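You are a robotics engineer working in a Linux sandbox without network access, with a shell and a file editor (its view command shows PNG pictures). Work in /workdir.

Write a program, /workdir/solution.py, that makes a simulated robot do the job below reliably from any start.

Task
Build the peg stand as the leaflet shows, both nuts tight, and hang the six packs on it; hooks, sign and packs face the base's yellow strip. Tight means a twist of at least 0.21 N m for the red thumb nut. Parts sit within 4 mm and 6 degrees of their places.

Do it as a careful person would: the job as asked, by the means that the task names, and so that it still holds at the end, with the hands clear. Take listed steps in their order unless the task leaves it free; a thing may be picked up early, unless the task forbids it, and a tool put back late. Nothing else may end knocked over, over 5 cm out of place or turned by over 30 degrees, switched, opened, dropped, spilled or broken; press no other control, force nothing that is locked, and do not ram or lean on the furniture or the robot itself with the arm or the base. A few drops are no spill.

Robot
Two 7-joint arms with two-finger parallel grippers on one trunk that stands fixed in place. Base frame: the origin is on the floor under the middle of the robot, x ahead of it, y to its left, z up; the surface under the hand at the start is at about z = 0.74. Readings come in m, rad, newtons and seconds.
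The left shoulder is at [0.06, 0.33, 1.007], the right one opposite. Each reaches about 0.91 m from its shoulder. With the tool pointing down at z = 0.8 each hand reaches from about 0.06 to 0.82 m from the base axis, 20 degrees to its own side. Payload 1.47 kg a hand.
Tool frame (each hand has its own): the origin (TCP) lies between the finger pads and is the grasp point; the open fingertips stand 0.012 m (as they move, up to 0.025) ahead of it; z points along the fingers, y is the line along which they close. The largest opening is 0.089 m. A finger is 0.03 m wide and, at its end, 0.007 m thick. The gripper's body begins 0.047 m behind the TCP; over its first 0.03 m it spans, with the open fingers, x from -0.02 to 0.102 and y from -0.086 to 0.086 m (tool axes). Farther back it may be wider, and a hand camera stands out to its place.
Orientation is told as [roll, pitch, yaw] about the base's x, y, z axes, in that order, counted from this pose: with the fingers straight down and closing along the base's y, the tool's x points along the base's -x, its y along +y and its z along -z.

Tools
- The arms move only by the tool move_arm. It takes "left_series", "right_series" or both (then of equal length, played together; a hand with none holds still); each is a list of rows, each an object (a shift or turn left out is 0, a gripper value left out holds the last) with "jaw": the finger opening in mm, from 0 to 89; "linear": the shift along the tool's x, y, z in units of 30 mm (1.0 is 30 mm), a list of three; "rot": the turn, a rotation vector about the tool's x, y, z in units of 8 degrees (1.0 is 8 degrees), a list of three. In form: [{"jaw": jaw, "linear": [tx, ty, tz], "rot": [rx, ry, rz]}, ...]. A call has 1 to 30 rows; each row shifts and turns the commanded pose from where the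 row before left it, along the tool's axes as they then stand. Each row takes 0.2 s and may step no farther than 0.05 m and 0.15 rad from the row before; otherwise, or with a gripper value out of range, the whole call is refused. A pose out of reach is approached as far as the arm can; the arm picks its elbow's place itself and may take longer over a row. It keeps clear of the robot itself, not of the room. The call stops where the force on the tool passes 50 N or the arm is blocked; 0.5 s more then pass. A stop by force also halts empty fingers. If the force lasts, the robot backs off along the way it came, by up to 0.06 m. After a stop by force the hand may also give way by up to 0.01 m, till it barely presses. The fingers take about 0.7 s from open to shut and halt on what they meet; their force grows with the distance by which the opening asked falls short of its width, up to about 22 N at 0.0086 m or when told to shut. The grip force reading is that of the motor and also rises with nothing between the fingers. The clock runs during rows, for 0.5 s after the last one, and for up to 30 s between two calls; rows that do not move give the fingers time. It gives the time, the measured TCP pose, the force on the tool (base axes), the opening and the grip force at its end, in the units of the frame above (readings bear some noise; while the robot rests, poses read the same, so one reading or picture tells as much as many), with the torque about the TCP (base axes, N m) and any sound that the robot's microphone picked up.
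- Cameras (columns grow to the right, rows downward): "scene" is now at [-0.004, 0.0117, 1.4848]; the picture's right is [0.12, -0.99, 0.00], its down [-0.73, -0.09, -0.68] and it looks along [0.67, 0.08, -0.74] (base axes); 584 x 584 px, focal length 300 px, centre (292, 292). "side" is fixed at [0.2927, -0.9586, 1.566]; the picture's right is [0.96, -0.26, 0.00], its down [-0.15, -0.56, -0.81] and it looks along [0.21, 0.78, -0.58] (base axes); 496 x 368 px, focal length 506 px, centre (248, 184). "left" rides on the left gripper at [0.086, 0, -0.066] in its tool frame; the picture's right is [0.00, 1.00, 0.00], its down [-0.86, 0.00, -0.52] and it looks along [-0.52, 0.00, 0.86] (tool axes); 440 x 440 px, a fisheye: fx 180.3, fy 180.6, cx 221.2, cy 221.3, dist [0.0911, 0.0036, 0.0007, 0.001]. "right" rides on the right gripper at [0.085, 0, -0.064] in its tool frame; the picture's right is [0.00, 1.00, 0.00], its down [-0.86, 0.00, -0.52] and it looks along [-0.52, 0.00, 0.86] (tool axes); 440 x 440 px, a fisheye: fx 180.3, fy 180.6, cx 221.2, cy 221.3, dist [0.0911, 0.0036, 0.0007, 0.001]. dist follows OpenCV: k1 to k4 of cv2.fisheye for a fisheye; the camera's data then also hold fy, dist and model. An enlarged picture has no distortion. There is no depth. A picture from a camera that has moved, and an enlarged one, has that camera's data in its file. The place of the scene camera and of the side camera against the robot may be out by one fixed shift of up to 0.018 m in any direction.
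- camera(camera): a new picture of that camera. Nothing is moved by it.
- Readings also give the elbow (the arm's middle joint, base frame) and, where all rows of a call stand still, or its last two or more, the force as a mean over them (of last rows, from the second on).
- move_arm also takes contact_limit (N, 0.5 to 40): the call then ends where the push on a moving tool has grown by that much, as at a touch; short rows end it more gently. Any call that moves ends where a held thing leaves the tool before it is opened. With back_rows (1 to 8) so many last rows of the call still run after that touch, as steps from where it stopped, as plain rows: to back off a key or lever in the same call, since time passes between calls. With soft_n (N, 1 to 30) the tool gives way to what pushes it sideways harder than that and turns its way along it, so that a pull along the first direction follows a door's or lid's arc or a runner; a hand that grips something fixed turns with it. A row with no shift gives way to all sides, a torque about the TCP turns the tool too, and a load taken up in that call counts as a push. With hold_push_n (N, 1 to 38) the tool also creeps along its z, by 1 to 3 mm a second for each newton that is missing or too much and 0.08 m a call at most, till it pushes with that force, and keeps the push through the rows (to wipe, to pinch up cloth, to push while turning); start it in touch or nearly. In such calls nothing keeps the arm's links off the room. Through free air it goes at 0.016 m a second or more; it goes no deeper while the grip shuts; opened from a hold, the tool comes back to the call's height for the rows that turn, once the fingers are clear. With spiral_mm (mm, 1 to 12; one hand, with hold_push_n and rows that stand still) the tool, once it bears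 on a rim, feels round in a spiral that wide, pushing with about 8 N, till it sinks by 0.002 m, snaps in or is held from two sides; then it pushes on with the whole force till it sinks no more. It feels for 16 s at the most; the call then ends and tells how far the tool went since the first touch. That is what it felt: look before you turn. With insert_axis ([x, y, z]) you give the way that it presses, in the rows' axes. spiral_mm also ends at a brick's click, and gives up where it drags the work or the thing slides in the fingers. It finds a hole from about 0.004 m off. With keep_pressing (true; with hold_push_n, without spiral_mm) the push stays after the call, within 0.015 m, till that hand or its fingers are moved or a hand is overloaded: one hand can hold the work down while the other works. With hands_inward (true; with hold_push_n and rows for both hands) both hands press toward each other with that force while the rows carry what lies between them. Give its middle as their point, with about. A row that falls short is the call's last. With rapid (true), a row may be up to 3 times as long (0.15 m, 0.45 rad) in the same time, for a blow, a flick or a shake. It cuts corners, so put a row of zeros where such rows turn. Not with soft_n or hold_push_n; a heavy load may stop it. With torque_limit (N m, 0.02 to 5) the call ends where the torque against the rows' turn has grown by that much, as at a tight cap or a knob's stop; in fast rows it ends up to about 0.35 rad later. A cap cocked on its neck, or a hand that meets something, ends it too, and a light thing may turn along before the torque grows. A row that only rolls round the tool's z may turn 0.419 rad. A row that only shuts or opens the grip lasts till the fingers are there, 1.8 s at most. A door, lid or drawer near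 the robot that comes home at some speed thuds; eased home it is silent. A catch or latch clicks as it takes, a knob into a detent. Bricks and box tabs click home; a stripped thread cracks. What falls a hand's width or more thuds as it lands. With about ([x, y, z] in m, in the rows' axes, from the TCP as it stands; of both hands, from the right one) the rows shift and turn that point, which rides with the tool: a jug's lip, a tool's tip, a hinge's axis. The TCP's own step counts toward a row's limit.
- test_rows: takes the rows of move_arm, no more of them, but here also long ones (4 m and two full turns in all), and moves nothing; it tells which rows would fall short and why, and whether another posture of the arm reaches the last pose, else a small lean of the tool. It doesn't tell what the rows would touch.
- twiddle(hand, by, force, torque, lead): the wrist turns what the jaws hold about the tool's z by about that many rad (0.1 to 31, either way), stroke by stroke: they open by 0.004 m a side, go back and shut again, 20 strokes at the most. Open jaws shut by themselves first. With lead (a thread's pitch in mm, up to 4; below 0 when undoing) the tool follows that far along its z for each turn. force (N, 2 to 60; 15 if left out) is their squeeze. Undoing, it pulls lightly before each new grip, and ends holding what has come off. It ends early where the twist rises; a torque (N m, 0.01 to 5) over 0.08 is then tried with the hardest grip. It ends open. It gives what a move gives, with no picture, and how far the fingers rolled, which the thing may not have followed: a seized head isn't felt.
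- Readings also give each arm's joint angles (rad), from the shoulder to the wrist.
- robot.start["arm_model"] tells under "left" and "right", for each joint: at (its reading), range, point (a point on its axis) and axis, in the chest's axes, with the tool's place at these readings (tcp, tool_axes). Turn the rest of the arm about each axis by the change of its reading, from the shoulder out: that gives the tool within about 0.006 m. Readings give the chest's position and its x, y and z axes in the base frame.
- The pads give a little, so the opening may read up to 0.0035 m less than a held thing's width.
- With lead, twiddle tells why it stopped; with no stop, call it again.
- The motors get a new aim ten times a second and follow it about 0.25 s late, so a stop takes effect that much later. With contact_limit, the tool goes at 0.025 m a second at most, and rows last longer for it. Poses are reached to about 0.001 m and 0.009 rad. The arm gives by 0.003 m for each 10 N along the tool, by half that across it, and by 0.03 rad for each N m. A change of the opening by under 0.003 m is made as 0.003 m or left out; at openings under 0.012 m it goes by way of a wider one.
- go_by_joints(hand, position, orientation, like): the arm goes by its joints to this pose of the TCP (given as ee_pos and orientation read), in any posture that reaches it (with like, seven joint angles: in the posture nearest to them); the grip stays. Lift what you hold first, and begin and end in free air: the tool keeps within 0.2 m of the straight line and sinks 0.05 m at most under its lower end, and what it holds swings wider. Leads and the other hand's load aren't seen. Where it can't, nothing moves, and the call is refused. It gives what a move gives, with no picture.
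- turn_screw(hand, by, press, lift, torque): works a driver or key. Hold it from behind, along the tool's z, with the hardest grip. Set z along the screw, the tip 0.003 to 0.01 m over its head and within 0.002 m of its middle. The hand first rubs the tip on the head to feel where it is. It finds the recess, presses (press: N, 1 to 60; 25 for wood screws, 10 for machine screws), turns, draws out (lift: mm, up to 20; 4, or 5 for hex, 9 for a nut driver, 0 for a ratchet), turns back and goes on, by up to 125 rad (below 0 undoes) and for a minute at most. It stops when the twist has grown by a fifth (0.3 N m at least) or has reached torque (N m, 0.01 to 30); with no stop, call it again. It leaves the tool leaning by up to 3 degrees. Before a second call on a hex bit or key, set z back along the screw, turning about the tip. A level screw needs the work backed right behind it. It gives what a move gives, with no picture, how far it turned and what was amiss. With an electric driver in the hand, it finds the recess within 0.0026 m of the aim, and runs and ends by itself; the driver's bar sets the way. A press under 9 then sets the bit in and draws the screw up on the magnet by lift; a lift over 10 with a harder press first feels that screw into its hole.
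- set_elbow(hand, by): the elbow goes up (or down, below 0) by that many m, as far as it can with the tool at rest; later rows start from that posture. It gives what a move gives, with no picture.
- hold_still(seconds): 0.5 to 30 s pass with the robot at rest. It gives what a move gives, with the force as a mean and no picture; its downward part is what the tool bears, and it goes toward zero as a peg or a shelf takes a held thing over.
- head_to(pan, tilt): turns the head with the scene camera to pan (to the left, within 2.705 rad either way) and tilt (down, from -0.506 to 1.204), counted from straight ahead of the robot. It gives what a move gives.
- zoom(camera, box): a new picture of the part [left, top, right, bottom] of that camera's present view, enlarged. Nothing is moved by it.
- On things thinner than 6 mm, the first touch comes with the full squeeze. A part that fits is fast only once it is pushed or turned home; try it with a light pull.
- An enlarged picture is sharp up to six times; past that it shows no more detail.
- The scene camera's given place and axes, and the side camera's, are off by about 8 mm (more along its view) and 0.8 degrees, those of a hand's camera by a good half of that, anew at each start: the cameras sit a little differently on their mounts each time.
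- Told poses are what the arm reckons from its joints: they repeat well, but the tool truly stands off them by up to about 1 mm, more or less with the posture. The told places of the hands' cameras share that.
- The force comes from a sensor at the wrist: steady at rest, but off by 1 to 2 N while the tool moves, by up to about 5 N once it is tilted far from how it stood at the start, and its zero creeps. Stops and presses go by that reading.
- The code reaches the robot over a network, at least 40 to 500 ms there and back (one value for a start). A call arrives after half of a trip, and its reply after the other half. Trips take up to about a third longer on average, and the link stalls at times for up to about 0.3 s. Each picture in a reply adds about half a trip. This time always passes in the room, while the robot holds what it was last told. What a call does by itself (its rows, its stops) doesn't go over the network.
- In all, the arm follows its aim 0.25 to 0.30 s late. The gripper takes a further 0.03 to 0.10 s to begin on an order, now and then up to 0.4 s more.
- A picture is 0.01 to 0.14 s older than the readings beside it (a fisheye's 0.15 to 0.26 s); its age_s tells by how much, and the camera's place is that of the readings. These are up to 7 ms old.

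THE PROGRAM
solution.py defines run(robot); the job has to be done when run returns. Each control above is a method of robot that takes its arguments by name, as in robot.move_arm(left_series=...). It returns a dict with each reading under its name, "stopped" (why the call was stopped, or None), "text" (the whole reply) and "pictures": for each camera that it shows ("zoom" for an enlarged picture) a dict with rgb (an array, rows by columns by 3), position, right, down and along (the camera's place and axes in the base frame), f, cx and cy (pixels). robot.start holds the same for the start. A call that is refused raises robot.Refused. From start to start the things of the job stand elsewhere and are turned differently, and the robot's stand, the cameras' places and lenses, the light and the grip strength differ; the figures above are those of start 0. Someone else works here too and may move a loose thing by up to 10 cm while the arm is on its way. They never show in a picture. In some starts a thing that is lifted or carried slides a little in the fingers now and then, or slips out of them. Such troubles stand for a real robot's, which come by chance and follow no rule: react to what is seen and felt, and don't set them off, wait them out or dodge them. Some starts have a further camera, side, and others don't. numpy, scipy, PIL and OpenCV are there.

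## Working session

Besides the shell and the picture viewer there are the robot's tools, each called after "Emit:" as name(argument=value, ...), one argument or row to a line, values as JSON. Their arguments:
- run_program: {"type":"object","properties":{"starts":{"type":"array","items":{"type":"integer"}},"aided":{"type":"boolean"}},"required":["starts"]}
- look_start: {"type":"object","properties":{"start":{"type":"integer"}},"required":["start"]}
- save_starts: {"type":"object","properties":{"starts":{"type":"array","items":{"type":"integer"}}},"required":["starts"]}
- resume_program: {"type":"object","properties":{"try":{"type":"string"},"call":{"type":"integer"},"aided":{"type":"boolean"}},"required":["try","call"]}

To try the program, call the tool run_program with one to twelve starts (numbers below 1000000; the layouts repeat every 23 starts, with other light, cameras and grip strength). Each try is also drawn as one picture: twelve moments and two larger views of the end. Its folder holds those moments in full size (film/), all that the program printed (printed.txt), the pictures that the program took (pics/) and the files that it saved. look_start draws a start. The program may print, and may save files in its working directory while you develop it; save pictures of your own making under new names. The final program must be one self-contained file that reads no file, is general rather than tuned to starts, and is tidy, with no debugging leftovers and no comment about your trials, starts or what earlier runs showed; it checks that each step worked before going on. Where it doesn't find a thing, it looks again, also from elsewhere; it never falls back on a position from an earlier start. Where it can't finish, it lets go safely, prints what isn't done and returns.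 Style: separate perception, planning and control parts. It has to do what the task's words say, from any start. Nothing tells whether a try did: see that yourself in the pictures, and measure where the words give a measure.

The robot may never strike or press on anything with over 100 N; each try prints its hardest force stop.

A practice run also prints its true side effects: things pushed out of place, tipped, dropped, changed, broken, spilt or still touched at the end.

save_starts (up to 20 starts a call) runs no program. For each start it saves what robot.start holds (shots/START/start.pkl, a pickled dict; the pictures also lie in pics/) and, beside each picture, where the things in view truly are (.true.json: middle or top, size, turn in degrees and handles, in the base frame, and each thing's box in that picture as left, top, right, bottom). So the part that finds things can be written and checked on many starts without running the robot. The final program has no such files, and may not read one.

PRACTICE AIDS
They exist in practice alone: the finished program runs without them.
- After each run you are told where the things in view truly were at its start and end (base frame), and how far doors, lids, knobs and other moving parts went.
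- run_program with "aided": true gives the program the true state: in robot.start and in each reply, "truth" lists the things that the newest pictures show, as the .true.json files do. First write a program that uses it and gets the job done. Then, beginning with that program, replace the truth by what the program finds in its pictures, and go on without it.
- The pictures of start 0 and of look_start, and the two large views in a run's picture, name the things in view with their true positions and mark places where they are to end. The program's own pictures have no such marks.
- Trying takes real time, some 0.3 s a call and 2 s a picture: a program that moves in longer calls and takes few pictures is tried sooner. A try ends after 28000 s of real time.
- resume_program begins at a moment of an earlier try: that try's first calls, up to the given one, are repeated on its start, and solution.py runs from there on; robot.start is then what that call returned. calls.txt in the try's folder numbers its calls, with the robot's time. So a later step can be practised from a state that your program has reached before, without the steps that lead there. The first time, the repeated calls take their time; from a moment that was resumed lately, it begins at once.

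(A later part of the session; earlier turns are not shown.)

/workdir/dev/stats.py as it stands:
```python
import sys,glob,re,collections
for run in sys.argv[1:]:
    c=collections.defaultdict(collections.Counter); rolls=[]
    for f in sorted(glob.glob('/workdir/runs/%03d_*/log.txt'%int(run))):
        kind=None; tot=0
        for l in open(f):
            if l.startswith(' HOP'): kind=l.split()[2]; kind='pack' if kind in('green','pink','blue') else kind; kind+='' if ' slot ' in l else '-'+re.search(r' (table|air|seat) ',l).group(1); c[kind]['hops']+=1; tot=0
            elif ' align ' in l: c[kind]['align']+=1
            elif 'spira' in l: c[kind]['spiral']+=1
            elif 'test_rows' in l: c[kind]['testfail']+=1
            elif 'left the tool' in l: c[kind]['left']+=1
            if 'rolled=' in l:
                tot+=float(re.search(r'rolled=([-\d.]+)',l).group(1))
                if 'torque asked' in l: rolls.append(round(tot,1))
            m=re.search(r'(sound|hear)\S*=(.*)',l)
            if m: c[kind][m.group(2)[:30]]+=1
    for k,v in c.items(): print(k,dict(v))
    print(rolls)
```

```bash
cd /workdir; grep -c "def experiment" solution.py; wc -l src/*.py solution.py; python3 -c "import ast;ast.parse(open('solution.py').read())"; ls runs | tail -20
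```

```text
0
   292 src/a_geometry.py
   298 src/b_parts.py
   472 src/c_vision.py
   243 src/d_world.py
   193 src/e_observer.py
   557 src/f_planning.py
   159 src/g_control.py
   453 src/h_job.py
  2773 solution.py
  5440 total
023_start248
023_start251
024_start300
024_start301
024_start302
024_start305
024_start307
024_start309
025_start300
025_start301
025_start302
025_start305
025_start307
025_start309
026_start329
026_start331
026_start332
026_start333
026_start334
026_start335
```

Emit:
run_program(
  starts=[346,360,364,365,366,367],
  aided=true,
)

```text
start 346: the program ran to its end; ended at 2290 s after 1033 calls; force stops 0; side effects: none; picture: runs/027_start346/film.png
truly, at the start (base frame, m): peg stand base middle [0.679, 0.015, 0.762], turned 106.0 degrees; white post middle [0.715, 0.406, 0.842], turned -90.0 degrees; white post middle [0.714, 0.316, 0.842], turned -90.0 degrees; cross bar middle [0.479, 0.026, 0.748], turned -90.0 degrees; header sign middle [0.538, 0.068, 0.766], turned -90.0 degrees; peg hook middle [0.604, 0.422, 0.775], turned -90.0 degrees; green hand wipes pack middle [0.515, -0.247, 0.798], turned -81.0 degrees; green hand wipes pack middle [0.654, -0.321, 0.798], turned -86.0 degrees; peg hook middle [0.604, 0.362, 0.775], turned -90.0 degrees; pink face wipes pack middle [0.525, -0.336, 0.798], turned -81.0 degrees; pink face wipes pack middle [0.579, -0.239, 0.798], turned -86.0 degrees; peg hook middle [0.604, 0.302, 0.775], turned -90.0 degrees; blue lens wipes pack middle [0.644, -0.232, 0.798], turned -81.0 degrees; blue lens wipes pack middle [0.59, -0.329, 0.798], turned -86.0 degrees; red thumb nut middle [0.505, 0.345, 0.76], turned 96.0 degrees; red thumb nut middle [0.525, 0.446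, 0.76], turned -86.0 degrees
truly, at the end (base frame, m): peg stand base middle [0.539, -0.015, 0.762], turned 92.0 degrees; white post middle [0.494, 0.114, 0.84], turned -89.0 degrees; white post middle [0.504, -0.146, 0.84], turned -89.0 degrees; cross bar middle [0.498, -0.017, 0.903], turned -88.0 degrees; header sign middle [0.498, -0.017, 0.937], turned 92.0 degrees; peg hook middle [0.525, 0.064, 0.904], turned 92.0 degrees; green hand wipes pack middle [0.554, -0.096, 0.854], turned 92.0 degrees; green hand wipes pack middle [0.528, -0.097, 0.855], turned 92.0 degrees; peg hook middle [0.529, -0.016, 0.904], turned 92.0 degrees; pink face wipes pack middle [0.524, -0.016, 0.855], turned 93.0 degrees; pink face wipes pack middle [0.55, -0.015, 0.854], turned 93.0 degrees; peg hook middle [0.532, -0.096, 0.904], turned 92.0 degrees; blue lens wipes pack middle [0.549, 0.064, 0.854], turned 92.0 degrees; blue lens wipes pack middle [0.521, 0.063, 0.855], turned 94.0 degrees; red thumb nut middle [0.494, 0.114, 0.927], turned -68.0 degrees; red thumb nut middle [0.505, -0.146, 0.927], turned -78.0 degrees

start 360: the program ran to its end; ended at 1583 s after 812 calls; force stops 0; side effects: none; picture: runs/027_start360/film.png
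truly, at the start (base frame, m): peg stand base middle [0.755, 0.005, 0.762], turned -108.0 degrees; white post middle [0.708, 0.334, 0.842], turned -91.0 degrees; white post middle [0.707, 0.244, 0.842], turned -91.0 degrees; cross bar middle [0.493, -0.013, 0.748], turned -86.0 degrees; header sign middle [0.577, 0.009, 0.766], turned -96.0 degrees; peg hook middle [0.598, 0.35, 0.775], turned -91.0 degrees; green hand wipes pack middle [0.532, -0.249, 0.798], turned -84.0 degrees; green hand wipes pack middle [0.669, -0.328, 0.798], turned -89.0 degrees; peg hook middle [0.597, 0.29, 0.775], turned -91.0 degrees; pink face wipes pack middle [0.539, -0.338, 0.798], turned -84.0 degrees; pink face wipes pack middle [0.597, -0.244, 0.798], turned -89.0 degrees; peg hook middle [0.596, 0.23, 0.775], turned -91.0 degrees; blue lens wipes pack middle [0.662, -0.238, 0.798], turned -84.0 degrees; blue lens wipes pack middle [0.604, -0.333, 0.798], turned -89.0 degrees; red thumb nut middle [0.468, 0.365, 0.75], turned -111.0 degrees; red thumb nut middle [0.765, 0.441, 0.748], turned -148.0 degrees
truly, at the end (base frame, m): peg stand base middle [0.578, 0.021, 0.762], turned -98.0 degrees; white post middle [0.599, -0.113, 0.84], turned -100.0 degrees; white post middle [0.636, 0.144, 0.84], turned -99.0 degrees; cross bar middle [0.617, 0.015, 0.903], turned 82.0 degrees; header sign middle [0.617, 0.015, 0.937], turned -98.0 degrees; peg hook middle [0.587, 0.02, 0.904], turned -98.0 degrees; green hand wipes pack middle [0.578, 0.102, 0.854], turned -98.0 degrees; green hand wipes pack middle [0.602, 0.099, 0.855], turned -98.0 degrees; peg hook middle [0.598, 0.099, 0.904], turned -98.0 degrees; pink face wipes pack middle [0.568, 0.023, 0.854], turned -99.0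 degrees; pink face wipes pack middle [0.59, 0.02, 0.855], turned -98.0 degrees; peg hook middle [0.576, -0.059, 0.904], turned -98.0 degrees; blue lens wipes pack middle [0.553, -0.056, 0.854], turned -98.0 degrees; blue lens wipes pack middle [0.578, -0.06, 0.855], turned -99.0 degrees; red thumb nut middle [0.599, -0.113, 0.927], turned 141.0 degrees; red thumb nut middle [0.636, 0.144, 0.927], turned -65.0 degrees

start 364: the program ran to its end; ended at 1573 s after 680 calls; force stops 0; side effects: none; picture: runs/027_start364/film.png
truly, at the start (base frame, m): peg stand base middle [0.649, 0.04, 0.762], turned -99.0 degrees; white post middle [0.684, 0.36, 0.842], turned -103.0 degrees; white post middle [0.664, 0.272, 0.842], turned -103.0 degrees; cross bar middle [0.397, -0.038, 0.748], turned -92.0 degrees; header sign middle [0.488, -0.045, 0.766], turned 86.0 degrees; peg hook middle [0.58, 0.399, 0.775], turned -103.0 degrees; green hand wipes pack middle [0.583, -0.265, 0.798], turned -57.0 degrees; green hand wipes pack middle [0.741, -0.276, 0.798], turned -62.0 degrees; peg hook middle [0.567, 0.341, 0.775], turned -103.0 degrees; pink face wipes pack middle [0.629, -0.342, 0.798], turned -57.0 degrees; pink face wipes pack middle [0.639, -0.232, 0.798], turned -62.0 degrees; peg hook middle [0.553, 0.282, 0.775], turned -103.0 degrees; blue lens wipes pack middle [0.695, -0.199, 0.798], turned -57.0 degrees; blue lens wipes pack middle [0.685, -0.309, 0.798], turned -62.0 degrees; red thumb nut middle [0.712, 0.304, 0.753], turned 108.0 degrees; red thumb nut middle [0.389, 0.294, 0.748], turned 19.0 degrees
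truly, at the end (base frame, m): peg stand base middle [0.616, 0.038, 0.762], turned -99.0 degrees; white post middle [0.635, -0.097, 0.84], turned 170.0 degrees; white post middle [0.675, 0.16, 0.84], turned -99.0 degrees; cross bar middle [0.655, 0.031, 0.903], turned -99.0 degrees; header sign middle [0.655, 0.032, 0.937], turned -98.0 degrees; peg hook middle [0.613, -0.043, 0.904], turned -99.0 degrees; green hand wipes pack middle [0.642, 0.114, 0.855], turned -98.0 degrees; green hand wipes pack middle [0.616, 0.118, 0.854], turned -97.0 degrees; peg hook middle [0.625, 0.036, 0.904], turned -99.0 degrees; pink face wipes pack middle [0.624, 0.036, 0.855], turned -99.0 degrees; pink face wipes pack middle [0.6, 0.04, 0.854], turned -96.0 degrees; peg hook middle [0.638, 0.115, 0.904], turned -99.0 degrees; blue lens wipes pack middle [0.593, -0.041, 0.854], turned -99.0 degrees; blue lens wipes pack middle [0.617, -0.044, 0.855], turned -99.0 degrees; red thumb nut middle [0.635, -0.097, 0.927], turned 16.0 degrees; red thumb nut middle [0.674, 0.16, 0.927], turned -72.0 degrees

start 365: the program ran to its end; ended at 1201 s after 616 calls; force stops 0; side effects: none; picture: runs/027_start365/film.png
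truly, at the start (base frame, m): peg stand base middle [0.638, -0.045, 0.762], turned -80.0 degrees; white post middle [0.704, 0.335, 0.842], turned -78.0 degrees; white post middle [0.722, 0.247, 0.842], turned -78.0 degrees; cross bar middle [0.408, -0.066, 0.748], turned -101.0 degrees; header sign middle [0.505, -0.058, 0.766], turned -92.0 degrees; peg hook middle [0.593, 0.328, 0.775], turned -78.0 degrees; green hand wipes pack middle [0.45, -0.291, 0.798], turned -100.0 degrees; green hand wipes pack middle [0.559, -0.405, 0.798], turned -105.0 degrees; peg hook middle [0.605, 0.269, 0.775], turned -78.0 degrees; pink face wipes pack middle [0.432, -0.379, 0.798], turned -100.0 degrees; pink face wipes pack middle [0.514, -0.304, 0.798], turned -105.0 degrees; peg hook middle [0.617, 0.21, 0.775], turned -78.0 degrees; blue lens wipes pack middle [0.578, -0.317, 0.798], turned -100.0 degrees; blue lens wipes pack middle [0.496, -0.392, 0.798], turned -105.0 degrees; red thumb nut middle [0.36, 0.224, 0.748], turned 120.0 degrees; red thumb nut middle [0.419, 0.397, 0.748], turned -65.0 degrees
truly, at the end (base frame, m): peg stand base middle [0.613, -0.048, 0.762], turned -93.0 degrees; white post middle [0.646, -0.181, 0.841], turned -3.0 degrees; white post middle [0.659, 0.08, 0.84], turned -94.0 degrees; cross bar middle [0.652, -0.05, 0.903], turned -92.0 degrees; header sign middle [0.651, -0.05, 0.937], turned -93.0 degrees; peg hook middle [0.619, -0.129, 0.904], turned -92.0 degrees; green hand wipes pack middle [0.637, 0.03, 0.855], turned -93.0 degrees; green hand wipes pack middle [0.606, 0.031, 0.854], turned -93.0 degrees; peg hook middle [0.622, -0.049, 0.904], turned -92.0 degrees; pink face wipes pack middle [0.6, -0.048, 0.854], turned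 -93.0 degrees; pink face wipes pack middle [0.623, -0.05, 0.855], turned -94.0 degrees; peg hook middle [0.625, 0.031, 0.904], turned -92.0 degrees; blue lens wipes pack middle [0.62, -0.13, 0.855], turned -93.0 degrees; blue lens wipes pack middle [0.594, -0.128, 0.854], turned -93.0 degrees; red thumb nut middle [0.658, 0.08, 0.927], turned 38.0 degrees; red thumb nut middle [0.646, -0.181, 0.927], turned -1.0 degrees

start 366: the program ran to its end; ended at 1539 s after 811 calls; force stops 0; side effects: none; picture: runs/027_start366/film.png
truly, at the start (base frame, m): peg stand base middle [0.626, 0.025, 0.762], turned -88.0 degrees; white post middle [0.744, 0.368, 0.842], turned -92.0 degrees; white post middle [0.74, 0.278, 0.842], turned -92.0 degrees; cross bar middle [0.487, 0.035, 0.748], turned -100.0 degrees; header sign middle [0.417, -0.029, 0.766], turned -92.0 degrees; peg hook middle [0.634, 0.387, 0.775], turned -92.0 degrees; green hand wipes pack middle [0.509, -0.265, 0.798], turned -96.0 degrees; green hand wipes pack middle [0.625, -0.373, 0.798], turned -101.0 degrees; peg hook middle [0.632, 0.327, 0.775], turned -92.0 degrees; pink face wipes pack middle [0.496, -0.354, 0.798], turned -96.0 degrees; pink face wipes pack middle [0.573, -0.274, 0.798], turned -101.0 degrees; peg hook middle [0.63, 0.267, 0.775], turned -92.0 degrees; blue lens wipes pack middle [0.638, -0.284, 0.798], turned -96.0 degrees; blue lens wipes pack middle [0.56, -0.364, 0.798], turned -101.0 degrees; red thumb nut middle [0.689, 0.464, 0.748], turned -8.0 degrees; red thumb nut middle [0.495, 0.267, 0.748], turned 161.0 degrees
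truly, at the end (base frame, m): peg stand base middle [0.626, 0.025, 0.762], turned -88.0 degrees; white post middle [0.661, 0.156, 0.84], turned -89.0 degrees; white post middle [0.67, -0.104, 0.84], turned -89.0 degrees; cross bar middle [0.665, 0.026, 0.903], turned -88.0 degrees; header sign middle [0.665, 0.026, 0.937], turned -88.0 degrees; peg hook middle [0.634, 0.025, 0.904], turned -88.0 degrees; green hand wipes pack middle [0.638, 0.105, 0.855], turned -89.0 degrees; green hand wipes pack middle [0.615, 0.105, 0.855], turned -89.0 degrees; peg hook middle [0.631, 0.105, 0.904], turned -88.0 degrees; pink face wipes pack middle [0.613, 0.024, 0.854], turned -88.0 degrees; pink face wipes pack middle [0.639, 0.025, 0.855], turned -89.0 degrees; peg hook middle [0.637, -0.055, 0.904], turned -88.0 degrees; blue lens wipes pack middle [0.64, -0.056, 0.855], turned -88.0 degrees; blue lens wipes pack middle [0.617, -0.056, 0.854], turned -88.0 degrees; red thumb nut middle [0.661, 0.156, 0.927], turned -20.0 degrees; red thumb nut middle [0.669, -0.104, 0.927], turned 82.0 degrees

start 367: the program ran to its end; ended at 1646 s after 751 calls; force stops 0; side effects: none; picture: runs/027_start367/film.png
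truly, at the start (base frame, m): peg stand base middle [0.643, -0.03, 0.762], turned -104.0 degrees; white post middle [0.656, 0.294, 0.842], turned -92.0 degrees; white post middle [0.653, 0.204, 0.842], turned -92.0 degrees; cross bar middle [0.409, -0.053, 0.748], turned 94.0 degrees; header sign middle [0.496, -0.037, 0.766], turned -91.0 degrees; peg hook middle [0.546, 0.313, 0.775], turned -92.0 degrees; green hand wipes pack middle [0.528, -0.336, 0.798], turned -57.0 degrees; green hand wipes pack middle [0.686, -0.347, 0.798], turned -62.0 degrees; peg hook middle [0.544, 0.253, 0.775], turned -92.0 degrees; pink face wipes pack middle [0.574, -0.414, 0.798], turned -57.0 degrees; pink face wipes pack middle [0.584, -0.303, 0.798], turned -62.0 degrees; peg hook middle [0.542, 0.193, 0.775], turned -92.0 degrees; blue lens wipes pack middle [0.64, -0.27, 0.798], turned -57.0 degrees; blue lens wipes pack middle [0.63, -0.381, 0.798], turned -62.0 degrees; red thumb nut middle [0.474, 0.363, 0.754], turned 177.0 degrees; red thumb nut middle [0.693, 0.402, 0.748], turned -135.0 degrees
truly, at the end (base frame, m): peg stand base middle [0.607, -0.027, 0.762], turned -91.0 degrees; white post middle [0.644, -0.158, 0.84], turned 177.0 degrees; white post middle [0.651, 0.102, 0.84], turned -93.0 degrees; cross bar middle [0.646, -0.028, 0.903], turned 89.0 degrees; header sign middle [0.647, -0.028, 0.937], turned -91.0 degrees; peg hook middle [0.616, -0.027, 0.904], turned -91.0 degrees; green hand wipes pack middle [0.626, 0.052, 0.855], turned -92.0 degrees; green hand wipes pack middle [0.597, 0.053, 0.854], turned -91.0 degrees; peg hook middle [0.618, 0.052, 0.904], turned -91.0 degrees; pink face wipes pack middle [0.619, -0.028, 0.855], turned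 -90.0 degrees; pink face wipes pack middle [0.596, -0.027, 0.854], turned -91.0 degrees; peg hook middle [0.614, -0.107, 0.904], turned -91.0 degrees; blue lens wipes pack middle [0.593, -0.106, 0.854], turned -91.0 degrees; blue lens wipes pack middle [0.617, -0.107, 0.855], turned -94.0 degrees; red thumb nut middle [0.644, -0.158, 0.927], turned 145.0 degrees; red thumb nut middle [0.65, 0.102, 0.927], turned -133.0 degrees
```

```bash
cd /workdir; python3 dev/stats.py 027; for s in 346 360 364 365 366 367; do echo == $s; cat runs/027_start$s/printed.txt | tail -15; done
```

```text
sign-table {'hops': 2}
bar-table {'hops': 2, 'left': 2}
post {'hops': 13, 'align': 13, 'spiral': 4}
bar {'hops': 7, 'align': 6, 'left': 1}
hook {'hops': 25, 'align': 31, 'spiral': 15}
sign {'hops': 6, 'align': 6, 'spiral': 1}
nut {'hops': 14, 'align': 13, 'left': 1, 'thud': 1, 'spiral': 2}
nut-table {'hops': 8}
pack {'hops': 37, 'align': 36, 'left': 1}
pack-seat {'hops': 3}
pack-table {'hops': 3}
[38.2, 37.9, 37.6, 38.4, 37.9, 37.5, 37.9, 37.5, 38.1, 37.8, 38.1, 37.9]
== 346
== 360
== 364
== 365
== 366
== 367
```

```bash
cd /workdir; cat src/h_job.py
```

```text
# ---------------------------------------------------------------------------
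# Control: handling of the parts
# ---------------------------------------------------------------------------

NUT_TORQUE, THREAD_PITCH, THREAD_LENGTH = 0.3, 1.0, 6 * MM
LIFT = 0.035
PROBES = [np.zeros(3)] + [2.2 * MM * turn(k * 60 * DEG * EZ)[:, 0] for k in (0, 3, 1, 4, 2, 5)]


class Handler:
    """Carries out the planned moves and checks each of them."""

    def __init__(self, rig, world, observer):
        self.rig, self.world, self.observer = rig, world, observer

    def obstacles(self, arm):
        return self.world.others(arm.held) + [TABLE] + [other.hand for other in self.rig.arms if other is not arm]

    def travel(self, arm, target, unseen=()):
        """Takes the tool through free air to a pose."""
        if np.all(np.array(gap(arm.pose, target)) < (MM, DEG)):
            return
        for way in itertools.islice(routes(arm, target, [*self.obstacles(arm), *unseen]), 12):
            if arm.can_follow(way):
                stop = arm.move(*way[1:], step=CARRY_STEP if arm.held else FREE_STEP)
                self.check(arm, stop)
                if np.any(np.array(gap(arm.pose, target)) > (0.01, 4 * DEG)):
                    raise Mishap(f'the {arm.name} hand fell short')
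                return
        raise Mishap(f'there is no way for the {arm.name} hand')

    def check(self, arm, stop):
        """Raises a mishap if a move ended early or the held thing no longer sits as it was gripped."""
        if arm.held and not arm.grips_well():
            raise Mishap(f'the {arm.held.kind} slipped')
        if stop:
            raise Mishap(f'the {arm.name} hand was stopped')

    def rise(self, arm, height):
        """Lifts the hand by a step, drawing it in as far as its reach asks."""
        return arm.move(tools_of(within_reach(arm, stance_of(raised(arm.pose, height)), 0.005))[0], contact_limit=8)

    def park(self):
        """Takes both hands out of the head's view, and undoes the drift of the elbows."""
        for arm in sorted(self.rig.arms, key=lambda arm: -arm.pose[2, 3]):
            try:
                if np.linalg.norm(arm.pose[:3, 3] - parking(arm)[:3, 3]) > 0.02:
                    self.travel(arm, parking(arm))
            except Mishap:
                for _ in range(math.ceil((1.06 - arm.pose[2, 3]) / 0.04)):
                    self.rise(arm, 0.04)
            if arm.pose[2, 3] > 1.03 and (abs(arm.joints[2]) > 0.45 or gap(arm.pose, parking(arm))[0] > 0.02):
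                arm.swing_to(parking(arm), plain_posture(arm))

    def nearest_arm(self, point):
        """The arm on the point's side; the other one is taken out of its way."""
        arm, other = self.rig.arms[::1 if point[1] > 0 else -1]
        if gap(other.pose, parking(other))[0] > 0.02:
            self.park()
        return arm

    def look_round(self, point, shape):
        """Views from several sides of a point at which a thing of this shape may lie or stand."""
        arm, size = self.nearest_arm(point), shape.radius / MM
        unseen = [Body(block('unseen', (-size, size), (-size, size), (0, min(1.3 * size, 90))), frame(point))]
        aim, margin = point + min(0.3 * shape.radius, 0.02) * EZ, shape.radius + 0.03
        views = [self.observer.scene_view(aim, margin)]
        for yaw in np.array([90, 0, 270]) * DEG:
            with contextlib.suppress(Mishap):
                height = 0.2 if shape.kind == 'post' else 0.09 + 0.7 * shape.radius
                self.travel(arm, vantage(arm, aim, arm.sign * yaw, height, self.world.bodies + unseen), unseen)
                views.append(self.observer.hand_view(arm, aim, margin))
        return [view for view in views if view]

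    def grasp(self, hop):
        """Looks at a part from close by and grips it. Gives False if it lies so that a new plan is needed."""
        arm, grip, part = hop.arm, hop.grip, hop.part
        arm.set_jaw(grip.opening)
        tool = hop.source @ grip.pose
        self.travel(arm, moved(tool, way_out(part.shape, hop.source, tool, grip)))
        relation = inverse(part.pose) @ hop.source
        self.observer.inspect(arm, part)
        source = nearest_spin(part.pose, hop.source) if part.kind == 'nut' else part.pose @ relation
        tool = source @ grip.pose
        others = self.world.others(part) + [TABLE]
        if gap(source, hop.source)[1] > 10 * DEG or Body(hand_shape(grip.opening), tool).clearance(others) < -MM:
            return False
        self.travel(arm, moved(tool, way_out(part.shape, source, tool, grip)))
        self.check(arm, arm.move(tool, contact_limit=6) or arm.settle(tool, contact_limit=6))
        arm.set_jaw(grip.squeeze)
        arm.take(part, grip)
        if not arm.grips_well():
            self.withdraw(arm)
            raise Mishap(f'the fingers did not close on the {part.kind} as they should')
        return True

    def lift(self, arm):
        self.check(arm, arm.move(raised(arm.pose, LIFT), step=0.009))

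    def withdraw(self, arm):
        """Opens the fingers and takes them off the thing."""
        part, grip = arm.held, arm.grip
        arm.let_go()
        self.check(arm, arm.move(moved(arm.pose, way_out(part.shape, part.pose, arm.pose, grip)), step=0.01))

    def carry(self, arm, pose):
        self.travel(arm, arm.tool_for(pose))

    def lower(self, arm, pose, beyond):
        """Lowers the held thing to a pose, the last bit slowly, and on by up to `beyond` until it touches."""
        force = 3 if arm.held.kind in ('bar', 'sign', 'pack') else 4
        near = arm.tool_for(raised(pose, 3 * MM))
        if not (arm.pose[2, 3] > near[2, 3] + MM and arm.move(near, contact_limit=force)):
            arm.move(arm.tool_for(raised(pose, -beyond)), step=CREEP_STEP, contact_limit=force)

    def set_down(self, arm, target):
        """Sets the held thing down on the table. A nut or hook may tip or roll, so it is measured anew."""
        part = arm.held
        self.carry(arm, raised(target, LIFT))
        self.lower(arm, target, 2 * MM)
        self.withdraw(arm)
        if part.kind in ('nut', 'hook') or gap(part.pose, target)[0] > 4 * MM:
            self.world.forget(part)

    def mount(self, arm, slot, target):
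        """Brings the held part into its slot."""
        twin = inverse(self.world.goal(slot)) @ target
        if arm.held.kind == 'pack':
            self.carry(arm, target @ slot.entry[0])
            self.hang(arm, slot)
        else:
            self.carry(arm, raised(target @ slot.entry[0], 0.012))
            self.insert(arm, slot, twin)
        self.finish(arm, slot)

    def finish(self, arm, slot):
        """Takes a part that has found its seat the rest of the way, lets it go and measures how it sits."""
        part = arm.held
        self.world.seatings[slot] += 1
        if part.kind == 'nut':
            self.tighten(arm, slot)
        elif part.kind == 'pack':
            goal = self.world.goal(slot)
            arm.settle(arm.tool_for(goal @ slot.entry[-1]), contact_limit=3)
            self.lower(arm, goal, 1.5 * MM)
        self.withdraw(arm)
        seen, merit = self.observer.seen_in(arm, part, slot)
        if merit < 0.9 * FOUND:
            raise Mishap(f'the {slot.name} is not to be seen in its place')
        part.pose = seen.pose
        if self.world.sits(part, slot):
            self.world.install(part, slot)

    def insert(self, arm, slot, twin):
        """Lowers the held part into or onto its seat; where it does not go in, it is tried all round."""
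        for attempt, asides in enumerate((PROBES[:1], PROBES)):
            above = raised(self.world.goal(slot) @ slot.entry[0] @ twin, 0.012 * attempt)
            self.check(arm, arm.move(arm.tool_for(above), contact_limit=4))
            goal = self.observer.align(arm, slot) @ twin
            if any(self.probe(arm, slot, moved(goal, aside), feel=not attempt) for aside in asides):
                return
        raise Mishap(f'the {slot.name} does not go in')

    def probe(self, arm, slot, goal, feel):
        """Lowers the held part at one place, and feels round there if asked to. Gives whether it went in."""
        part, slack = arm.held, min(slot.mouth / 4, 2.5 * MM if slot.shape.kind == 'hook' else math.inf)
        seated = raised(goal, THREAD_LENGTH if part.kind == 'nut' else 0.0)
        self.check(arm, arm.settle(arm.tool_for(raised(goal, slot.mouth + 3 * MM)), contact_limit=4))
        self.lower(arm, seated, slack)
        if seated[2, 3] + slack < part.position[2] < goal[2, 3] + slot.mouth - 6 * MM:
            arm.move(raised(arm.pose, seated[2, 3] - part.position[2] - 2 * MM), step=CREEP_STEP, contact_limit=8)
        if feel and part.position[2] > seated[2, 3] + slack and arm.grips_well():
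            arm.feel_in(10, 4)
        self.check(arm, '')
        if part.position[2] < seated[2, 3] + slack:
            return True
        self.check(arm, arm.move(raised(arm.pose, goal[2, 3] + slot.mouth + 5 * MM - part.position[2])))
        return False

    def tighten(self, arm, slot):
        """Spins the held nut down its stud until the twist is reached."""
        for _ in range(6):
            stop = self.rig.call('twiddle', hand=arm.name, by=25, lead=THREAD_PITCH, torque=NUT_TORQUE, force=15)
            if stop:
                break
        if 'rose to the torque' not in stop:
            self.withdraw(arm)
            raise Mishap(f'the {slot.name} did not run down tight')

    def hang(self, arm, slot):
        """Threads the held pack onto its hook."""
        for _ in range(3):
            goal = self.observer.align(arm, slot)
            look, *way = [arm.tool_for(goal @ step) for step in slot.entry]
            self.check(arm, arm.move(way[0], step=0.008) or arm.settle(way[0]))
            stop = arm.move(*way[1:3], step=CREEP_STEP, contact_limit=3) or arm.move(way[-1], contact_limit=3)
            self.check(arm, '')
            if not stop:
                return
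            back = arm.pose[:3, 3] @ goal[:3, 1] - MM
            self.check(arm, arm.move(*[pose for pose in way[::-1] if pose[:3, 3] @ goal[:3, 1] < back], look))
        raise Mishap(f'the {slot.name} does not go onto its hook')

    def nudge(self, plan):
        """Draws a part aside with the shut fingertips on its top."""
        arm, back = plan.arm, frame(-0.04 * EZ)
        arm.set_jaw(0)
        self.travel(arm, plan.tool @ back)
        if not arm.move(raised(plan.tool, 4 * MM), contact_limit=4):
            arm.move(raised(plan.tool, -6 * MM), step=CREEP_STEP, contact_limit=4)
        start = arm.pose
        arm.move(moved(start, plan.shift), contact_limit=15)
        plan.part.pose = moved(plan.part.pose, arm.pose[:3, 3] - start[:3, 3])
        arm.move(arm.pose @ back, step=0.01)
        self.world.forget(plan.part)

    def drag_base(self, drag):
        """Pulls the base over the table by its two sockets."""
        base, arms = self.world.one('base'), self.rig.arms
        for arm, grip in zip(arms, drag.grips):
            arm.set_jaw(grip.opening)
            tool = base.pose @ grip.pose
            self.travel(arm, moved(tool, way_out(base.shape, base.pose, tool, grip)))
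            self.observer.inspect(arm, base)
        for arm, grip in zip(arms, drag.grips):
            self.check(arm, arm.move(base.pose @ grip.pose, contact_limit=6))
        self.rig.play({arm: [{'jaw': 0.0}] for arm in arms})
        distance, angle = gap(base.pose, drag.target)
        shares = np.linspace(0, 1, 2 + int((distance + 0.15 * angle) / 0.006))
        holds = [inverse(base.pose) @ arm.pose for arm in arms]
        if all(abs(arm.width - grip.width) < 1.5 for arm, grip in zip(arms, drag.grips)):
            ways = [[blend(base.pose, drag.target, share) @ hold for share in shares] for hold in holds]
            self.rig.play({arm: [row_between(a, b) for a, b in zip(way, way[1:])] for arm, way in zip(arms, ways)})
        self.world.put_base(blend(*(arm.pose @ inverse(hold) for arm, hold in zip(arms, holds)), 0.5))
        self.world.put_base(flat(*base.position[:2], TABLE_Z, yaw_of(base.pose)))
        self.rig.play({arm: [{'jaw': grip.opening}] for arm, grip in zip(arms, drag.grips)})
        self.rig.play({arm: [row_between(arm.pose, raised(arm.pose, 0.01))] * 6 for arm in arms})

    def put_away(self, arm):
        """Sets the held thing down at a free place or, failing that, right below the hand."""
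        part = arm.held
        with contextlib.suppress(Mishap):
            self.rise(arm, LIFT)
            hop = cheapest([next_transfer(self.world, self.rig.arms, part).with_relays().from_own_hand(arm)], np.inf)
            if hop:
                arm.grip = arm.grip._replace(width=arm.width)
                self.set_down(arm, hop.target)
        if arm.held and arm.grips_anything():
            floor = self.world.on_floor([part.middle])[0, 2]
            arm.move(raised(arm.pose, floor - part.corners[:, 2].min() - 2 * MM), contact_limit=3)

    def make_safe(self):
        """Frees the hands after a mishap and lifts them clear."""
        for arm in self.rig.arms:
            if part := arm.held:
                if arm.grips_anything():
                    self.put_away(arm)
                if arm.held:
                    part.airborne = not arm.grips_anything()
                    arm.let_go()
                self.world.forget(part)
            for _ in range(5):
                if arm.hand.clearance(self.world.bodies + [TABLE]) < 0.012 or arm.pose[2, 3] < 0.84:
                    self.rise(arm, 0.03)


def nearest_spin(pose, like):
    """The pose of a round thing, spun about its axis so that it is turned most like the given one."""
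    between = pose[:3, :3].T @ like[:3, :3]
    return pose @ spin(EZ, math.atan2(between[1, 0] - between[0, 1], between[0, 0] + between[1, 1]))


# ---------------------------------------------------------------------------
# The job
# ---------------------------------------------------------------------------

HEAD_TILTS = (0.88, 0.8, 0.95)
LOOKOUTS = [np.array([x, y, TABLE_Z]) for x in (0.4, 0.68) for y in (-0.42, -0.14, 0.14, 0.42)]
TRIES_PER_STEP = 14


class Job:
    def __init__(self, robot):
        self.rig, self.world = Rig(robot), World()
        self.observer = Observer(self.rig, self.world)
        self.handler = Handler(self.rig, self.world, self.observer)
        self.given_up = set()

    def undone(self):
        return [slot for slot in STEPS[1:] if not self.world.mounted(slot)]

    def prepare(self, head_tilt):
        """Clears the view, finds the things and calibrates the cameras on the base. Gives whether that worked."""
        self.rig.call('head_to', pan=0.0, tilt=head_tilt)
        self.handler.park()
        self.observer.first_survey()
        base, views = self.world.one('base'), []
        for arm in self.rig.arms if base else ():
            for yaw in np.array([15, 110, 250]) * DEG:
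                with contextlib.suppress(Mishap):
                    self.handler.travel(arm, vantage(arm, base.position, arm.sign * yaw, 0.2, self.world.bodies))
                    views.append(self.observer.hand_view(arm, base.corners, 0.05))
            self.handler.park()
        return base is not None and self.observer.calibrate([view for view in views if view])

    def clues(self, shape):
        """Places at which a missing part may be: first as seen by the head, then by the hands all over the table."""
        yield from self.observer.head_clues(shape)
        near = self.world.last_seen.get(shape) or self.world.one('board') or self.world.one('base')
        for point in sorted(LOOKOUTS, key=lambda point: np.linalg.norm(point - near.position)):
            with contextlib.suppress(Mishap):
                arm = self.handler.nearest_arm(point)
                self.handler.travel(arm, vantage(arm, point, 0.0, 0.22, self.world.bodies))
                yield from self.observer.hand_clues(arm, shape, point)

    def hunt(self, shape):
        """Finds one missing part of a shape, wherever and however it lies. Gives whether it did."""
        studied = []
        for point in self.clues(shape):
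            if all(np.linalg.norm(point - other) > 0.3 * shape.radius for other in studied):
                studied.append(point)
                views = self.handler.look_round(point, shape)
                if views and self.observer.study(shape, point, views):
                    return True
        return False

    def find_missing(self, slot):
        """Hunts for all missing parts; for one that a hunt has missed, again only once it is needed."""
        for shape in PARTS:
            needed = shape is slot.shape and not self.world.loose(shape)
            if self.world.lacks(shape) > 0 and (needed or shape not in self.given_up):
                if not all(self.hunt(shape) for _ in range(self.world.lacks(shape))):
                    self.given_up.add(shape)
                self.handler.park()

    def shift(self, hop, slot):
        """Carries out a hop. What fails in it is avoided next time, and the part is measured anew."""
        handler, arm, part, pose = self.handler, hop.arm, hop.part, hop.source
        giver = next((other for other in self.rig.arms if other.held is part), None)
        try:
            if not handler.grasp(hop):
                if giver:
                    raise Mishap(f'the {part.kind} cannot be handed over')
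                return
            if giver:
                handler.withdraw(giver)
                handler.travel(giver, parking(giver))
            elif hop.onto != 'seat':
                handler.lift(arm)
            pose = hop.target
            if hop.onto == 'seat':
                handler.finish(arm, slot)
            elif hop.onto == 'slot':
                handler.mount(arm, slot, hop.target)
            elif hop.onto == 'table':
                handler.set_down(arm, hop.target)
            else:
                handler.carry(arm, hop.target)
                self.shift(plan_hand_over(self.world, self.rig.arms, arm), slot)
        except Mishap:
            if not arm.held or arm.grips_well():
                arm.failures.append(pose @ hop.grip.pose)
            if not any(other.held is part for other in self.rig.arms):
                self.world.forget(part)
            raise

    def advance(self, slot):
        """Does the next thing toward filling a slot."""
        world, arms = self.world, self.rig.arms
        for part in world.loose(slot.shape):
            if part.kind != 'nut' and world.sits(part, slot):
                return world.install(part, slot)
        if part := world.perched(slot):
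            return self.reseat(part, slot)
        if slot is STEPS[1]:
            self.observer.map_clutter()
            if drag := plan_drag(world, arms):
                return self.shift(drag.clearing, slot) if drag.clearing else self.handler.drag_base(drag)
        if hop := plan_step(world, arms, slot):
            return self.shift(hop, slot)
        for part in world.loose(slot.shape):
            if nudge := plan_nudge(world, arms, part):
                nudge.arm.failures.append(nudge.tool)
                return self.handler.nudge(nudge)
        for part in world.loose(slot.shape):
            world.forget(part)
        world.put_frame(world.one('base').pose)
        raise Mishap(f'no part for the {slot.name} is found within reach')

    def reseat(self, part, slot):
        """Brings home a nut or pack that is on its stud or hook already; it is never pulled off."""
        if hop := plan_reseating(self.world, self.rig.arms, part, slot):
            self.shift(hop, slot)
        elif part.kind == 'pack':
            print(f'{slot.name}: it hangs a little off its place, where the fingers have no room')
            part.slot = slot
        else:
            self.world.forget(part)

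    def fill(self, slot):
        """Works on a slot until its part sits in it."""
        for _ in range(TRIES_PER_STEP):
            try:
                self.find_missing(slot)
                self.advance(slot)
            except Exception as mishap:
                print(f'{slot.name}: {mishap}')
                self.handler.make_safe()
            self.handler.park()
            self.observer.survey()
            if self.world.mounted(slot):
                return
        raise Mishap(f'the {slot.name} could not be fitted')

    def review(self, slot):
        """Looks once more at a pack, and mends it if a later step has clearly disturbed it."""
        world, part = self.world, self.world.mounted(slot)
        arm, aim = self.handler.nearest_arm(part.position), apply(world.mounted(slot.host).pose, (0, -0.04, -0.04))
        for aside in np.array([0, 35, -35]) * DEG:
            with contextlib.suppress(Mishap):
                yaw = yaw_of(world.goal(slot)) + 90 * DEG + aside
                self.handler.travel(arm, vantage(arm, aim, yaw, 0.12, world.bodies))
            seen, merit = self.observer.seen_in(arm, part, slot)
            if merit > 0.7 * FOUND and world.sits(seen, slot, 5):
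                return
        part.pose, part.slot = seen.pose, None
        if merit < 0.7 * FOUND:
            world.forget(part)
        self.handler.park()
        self.fill(slot)

    def run(self):
        if not any(self.prepare(tilt) for tilt in HEAD_TILTS):
            raise Mishap('the base is not to be found')
        for slot in STEPS[1:]:
            self.fill(slot)
        for slot in sorted((slot for slot in STEPS if slot.shape.kind == 'pack'), key=lambda slot: slot.pose[0, 3]):
            self.review(slot)
        self.handler.park()


def run(robot):
    job = Job(robot)
    try:
        job.run()
    except Exception as reason:
        print(f'Stopped: {reason}')
        job.handler.make_safe()
        job.handler.park()
    undone = job.undone()
    print('Not done: ' + ', '.join(slot.name for slot in undone) if undone else 'The peg stand is built and stocked.')
```

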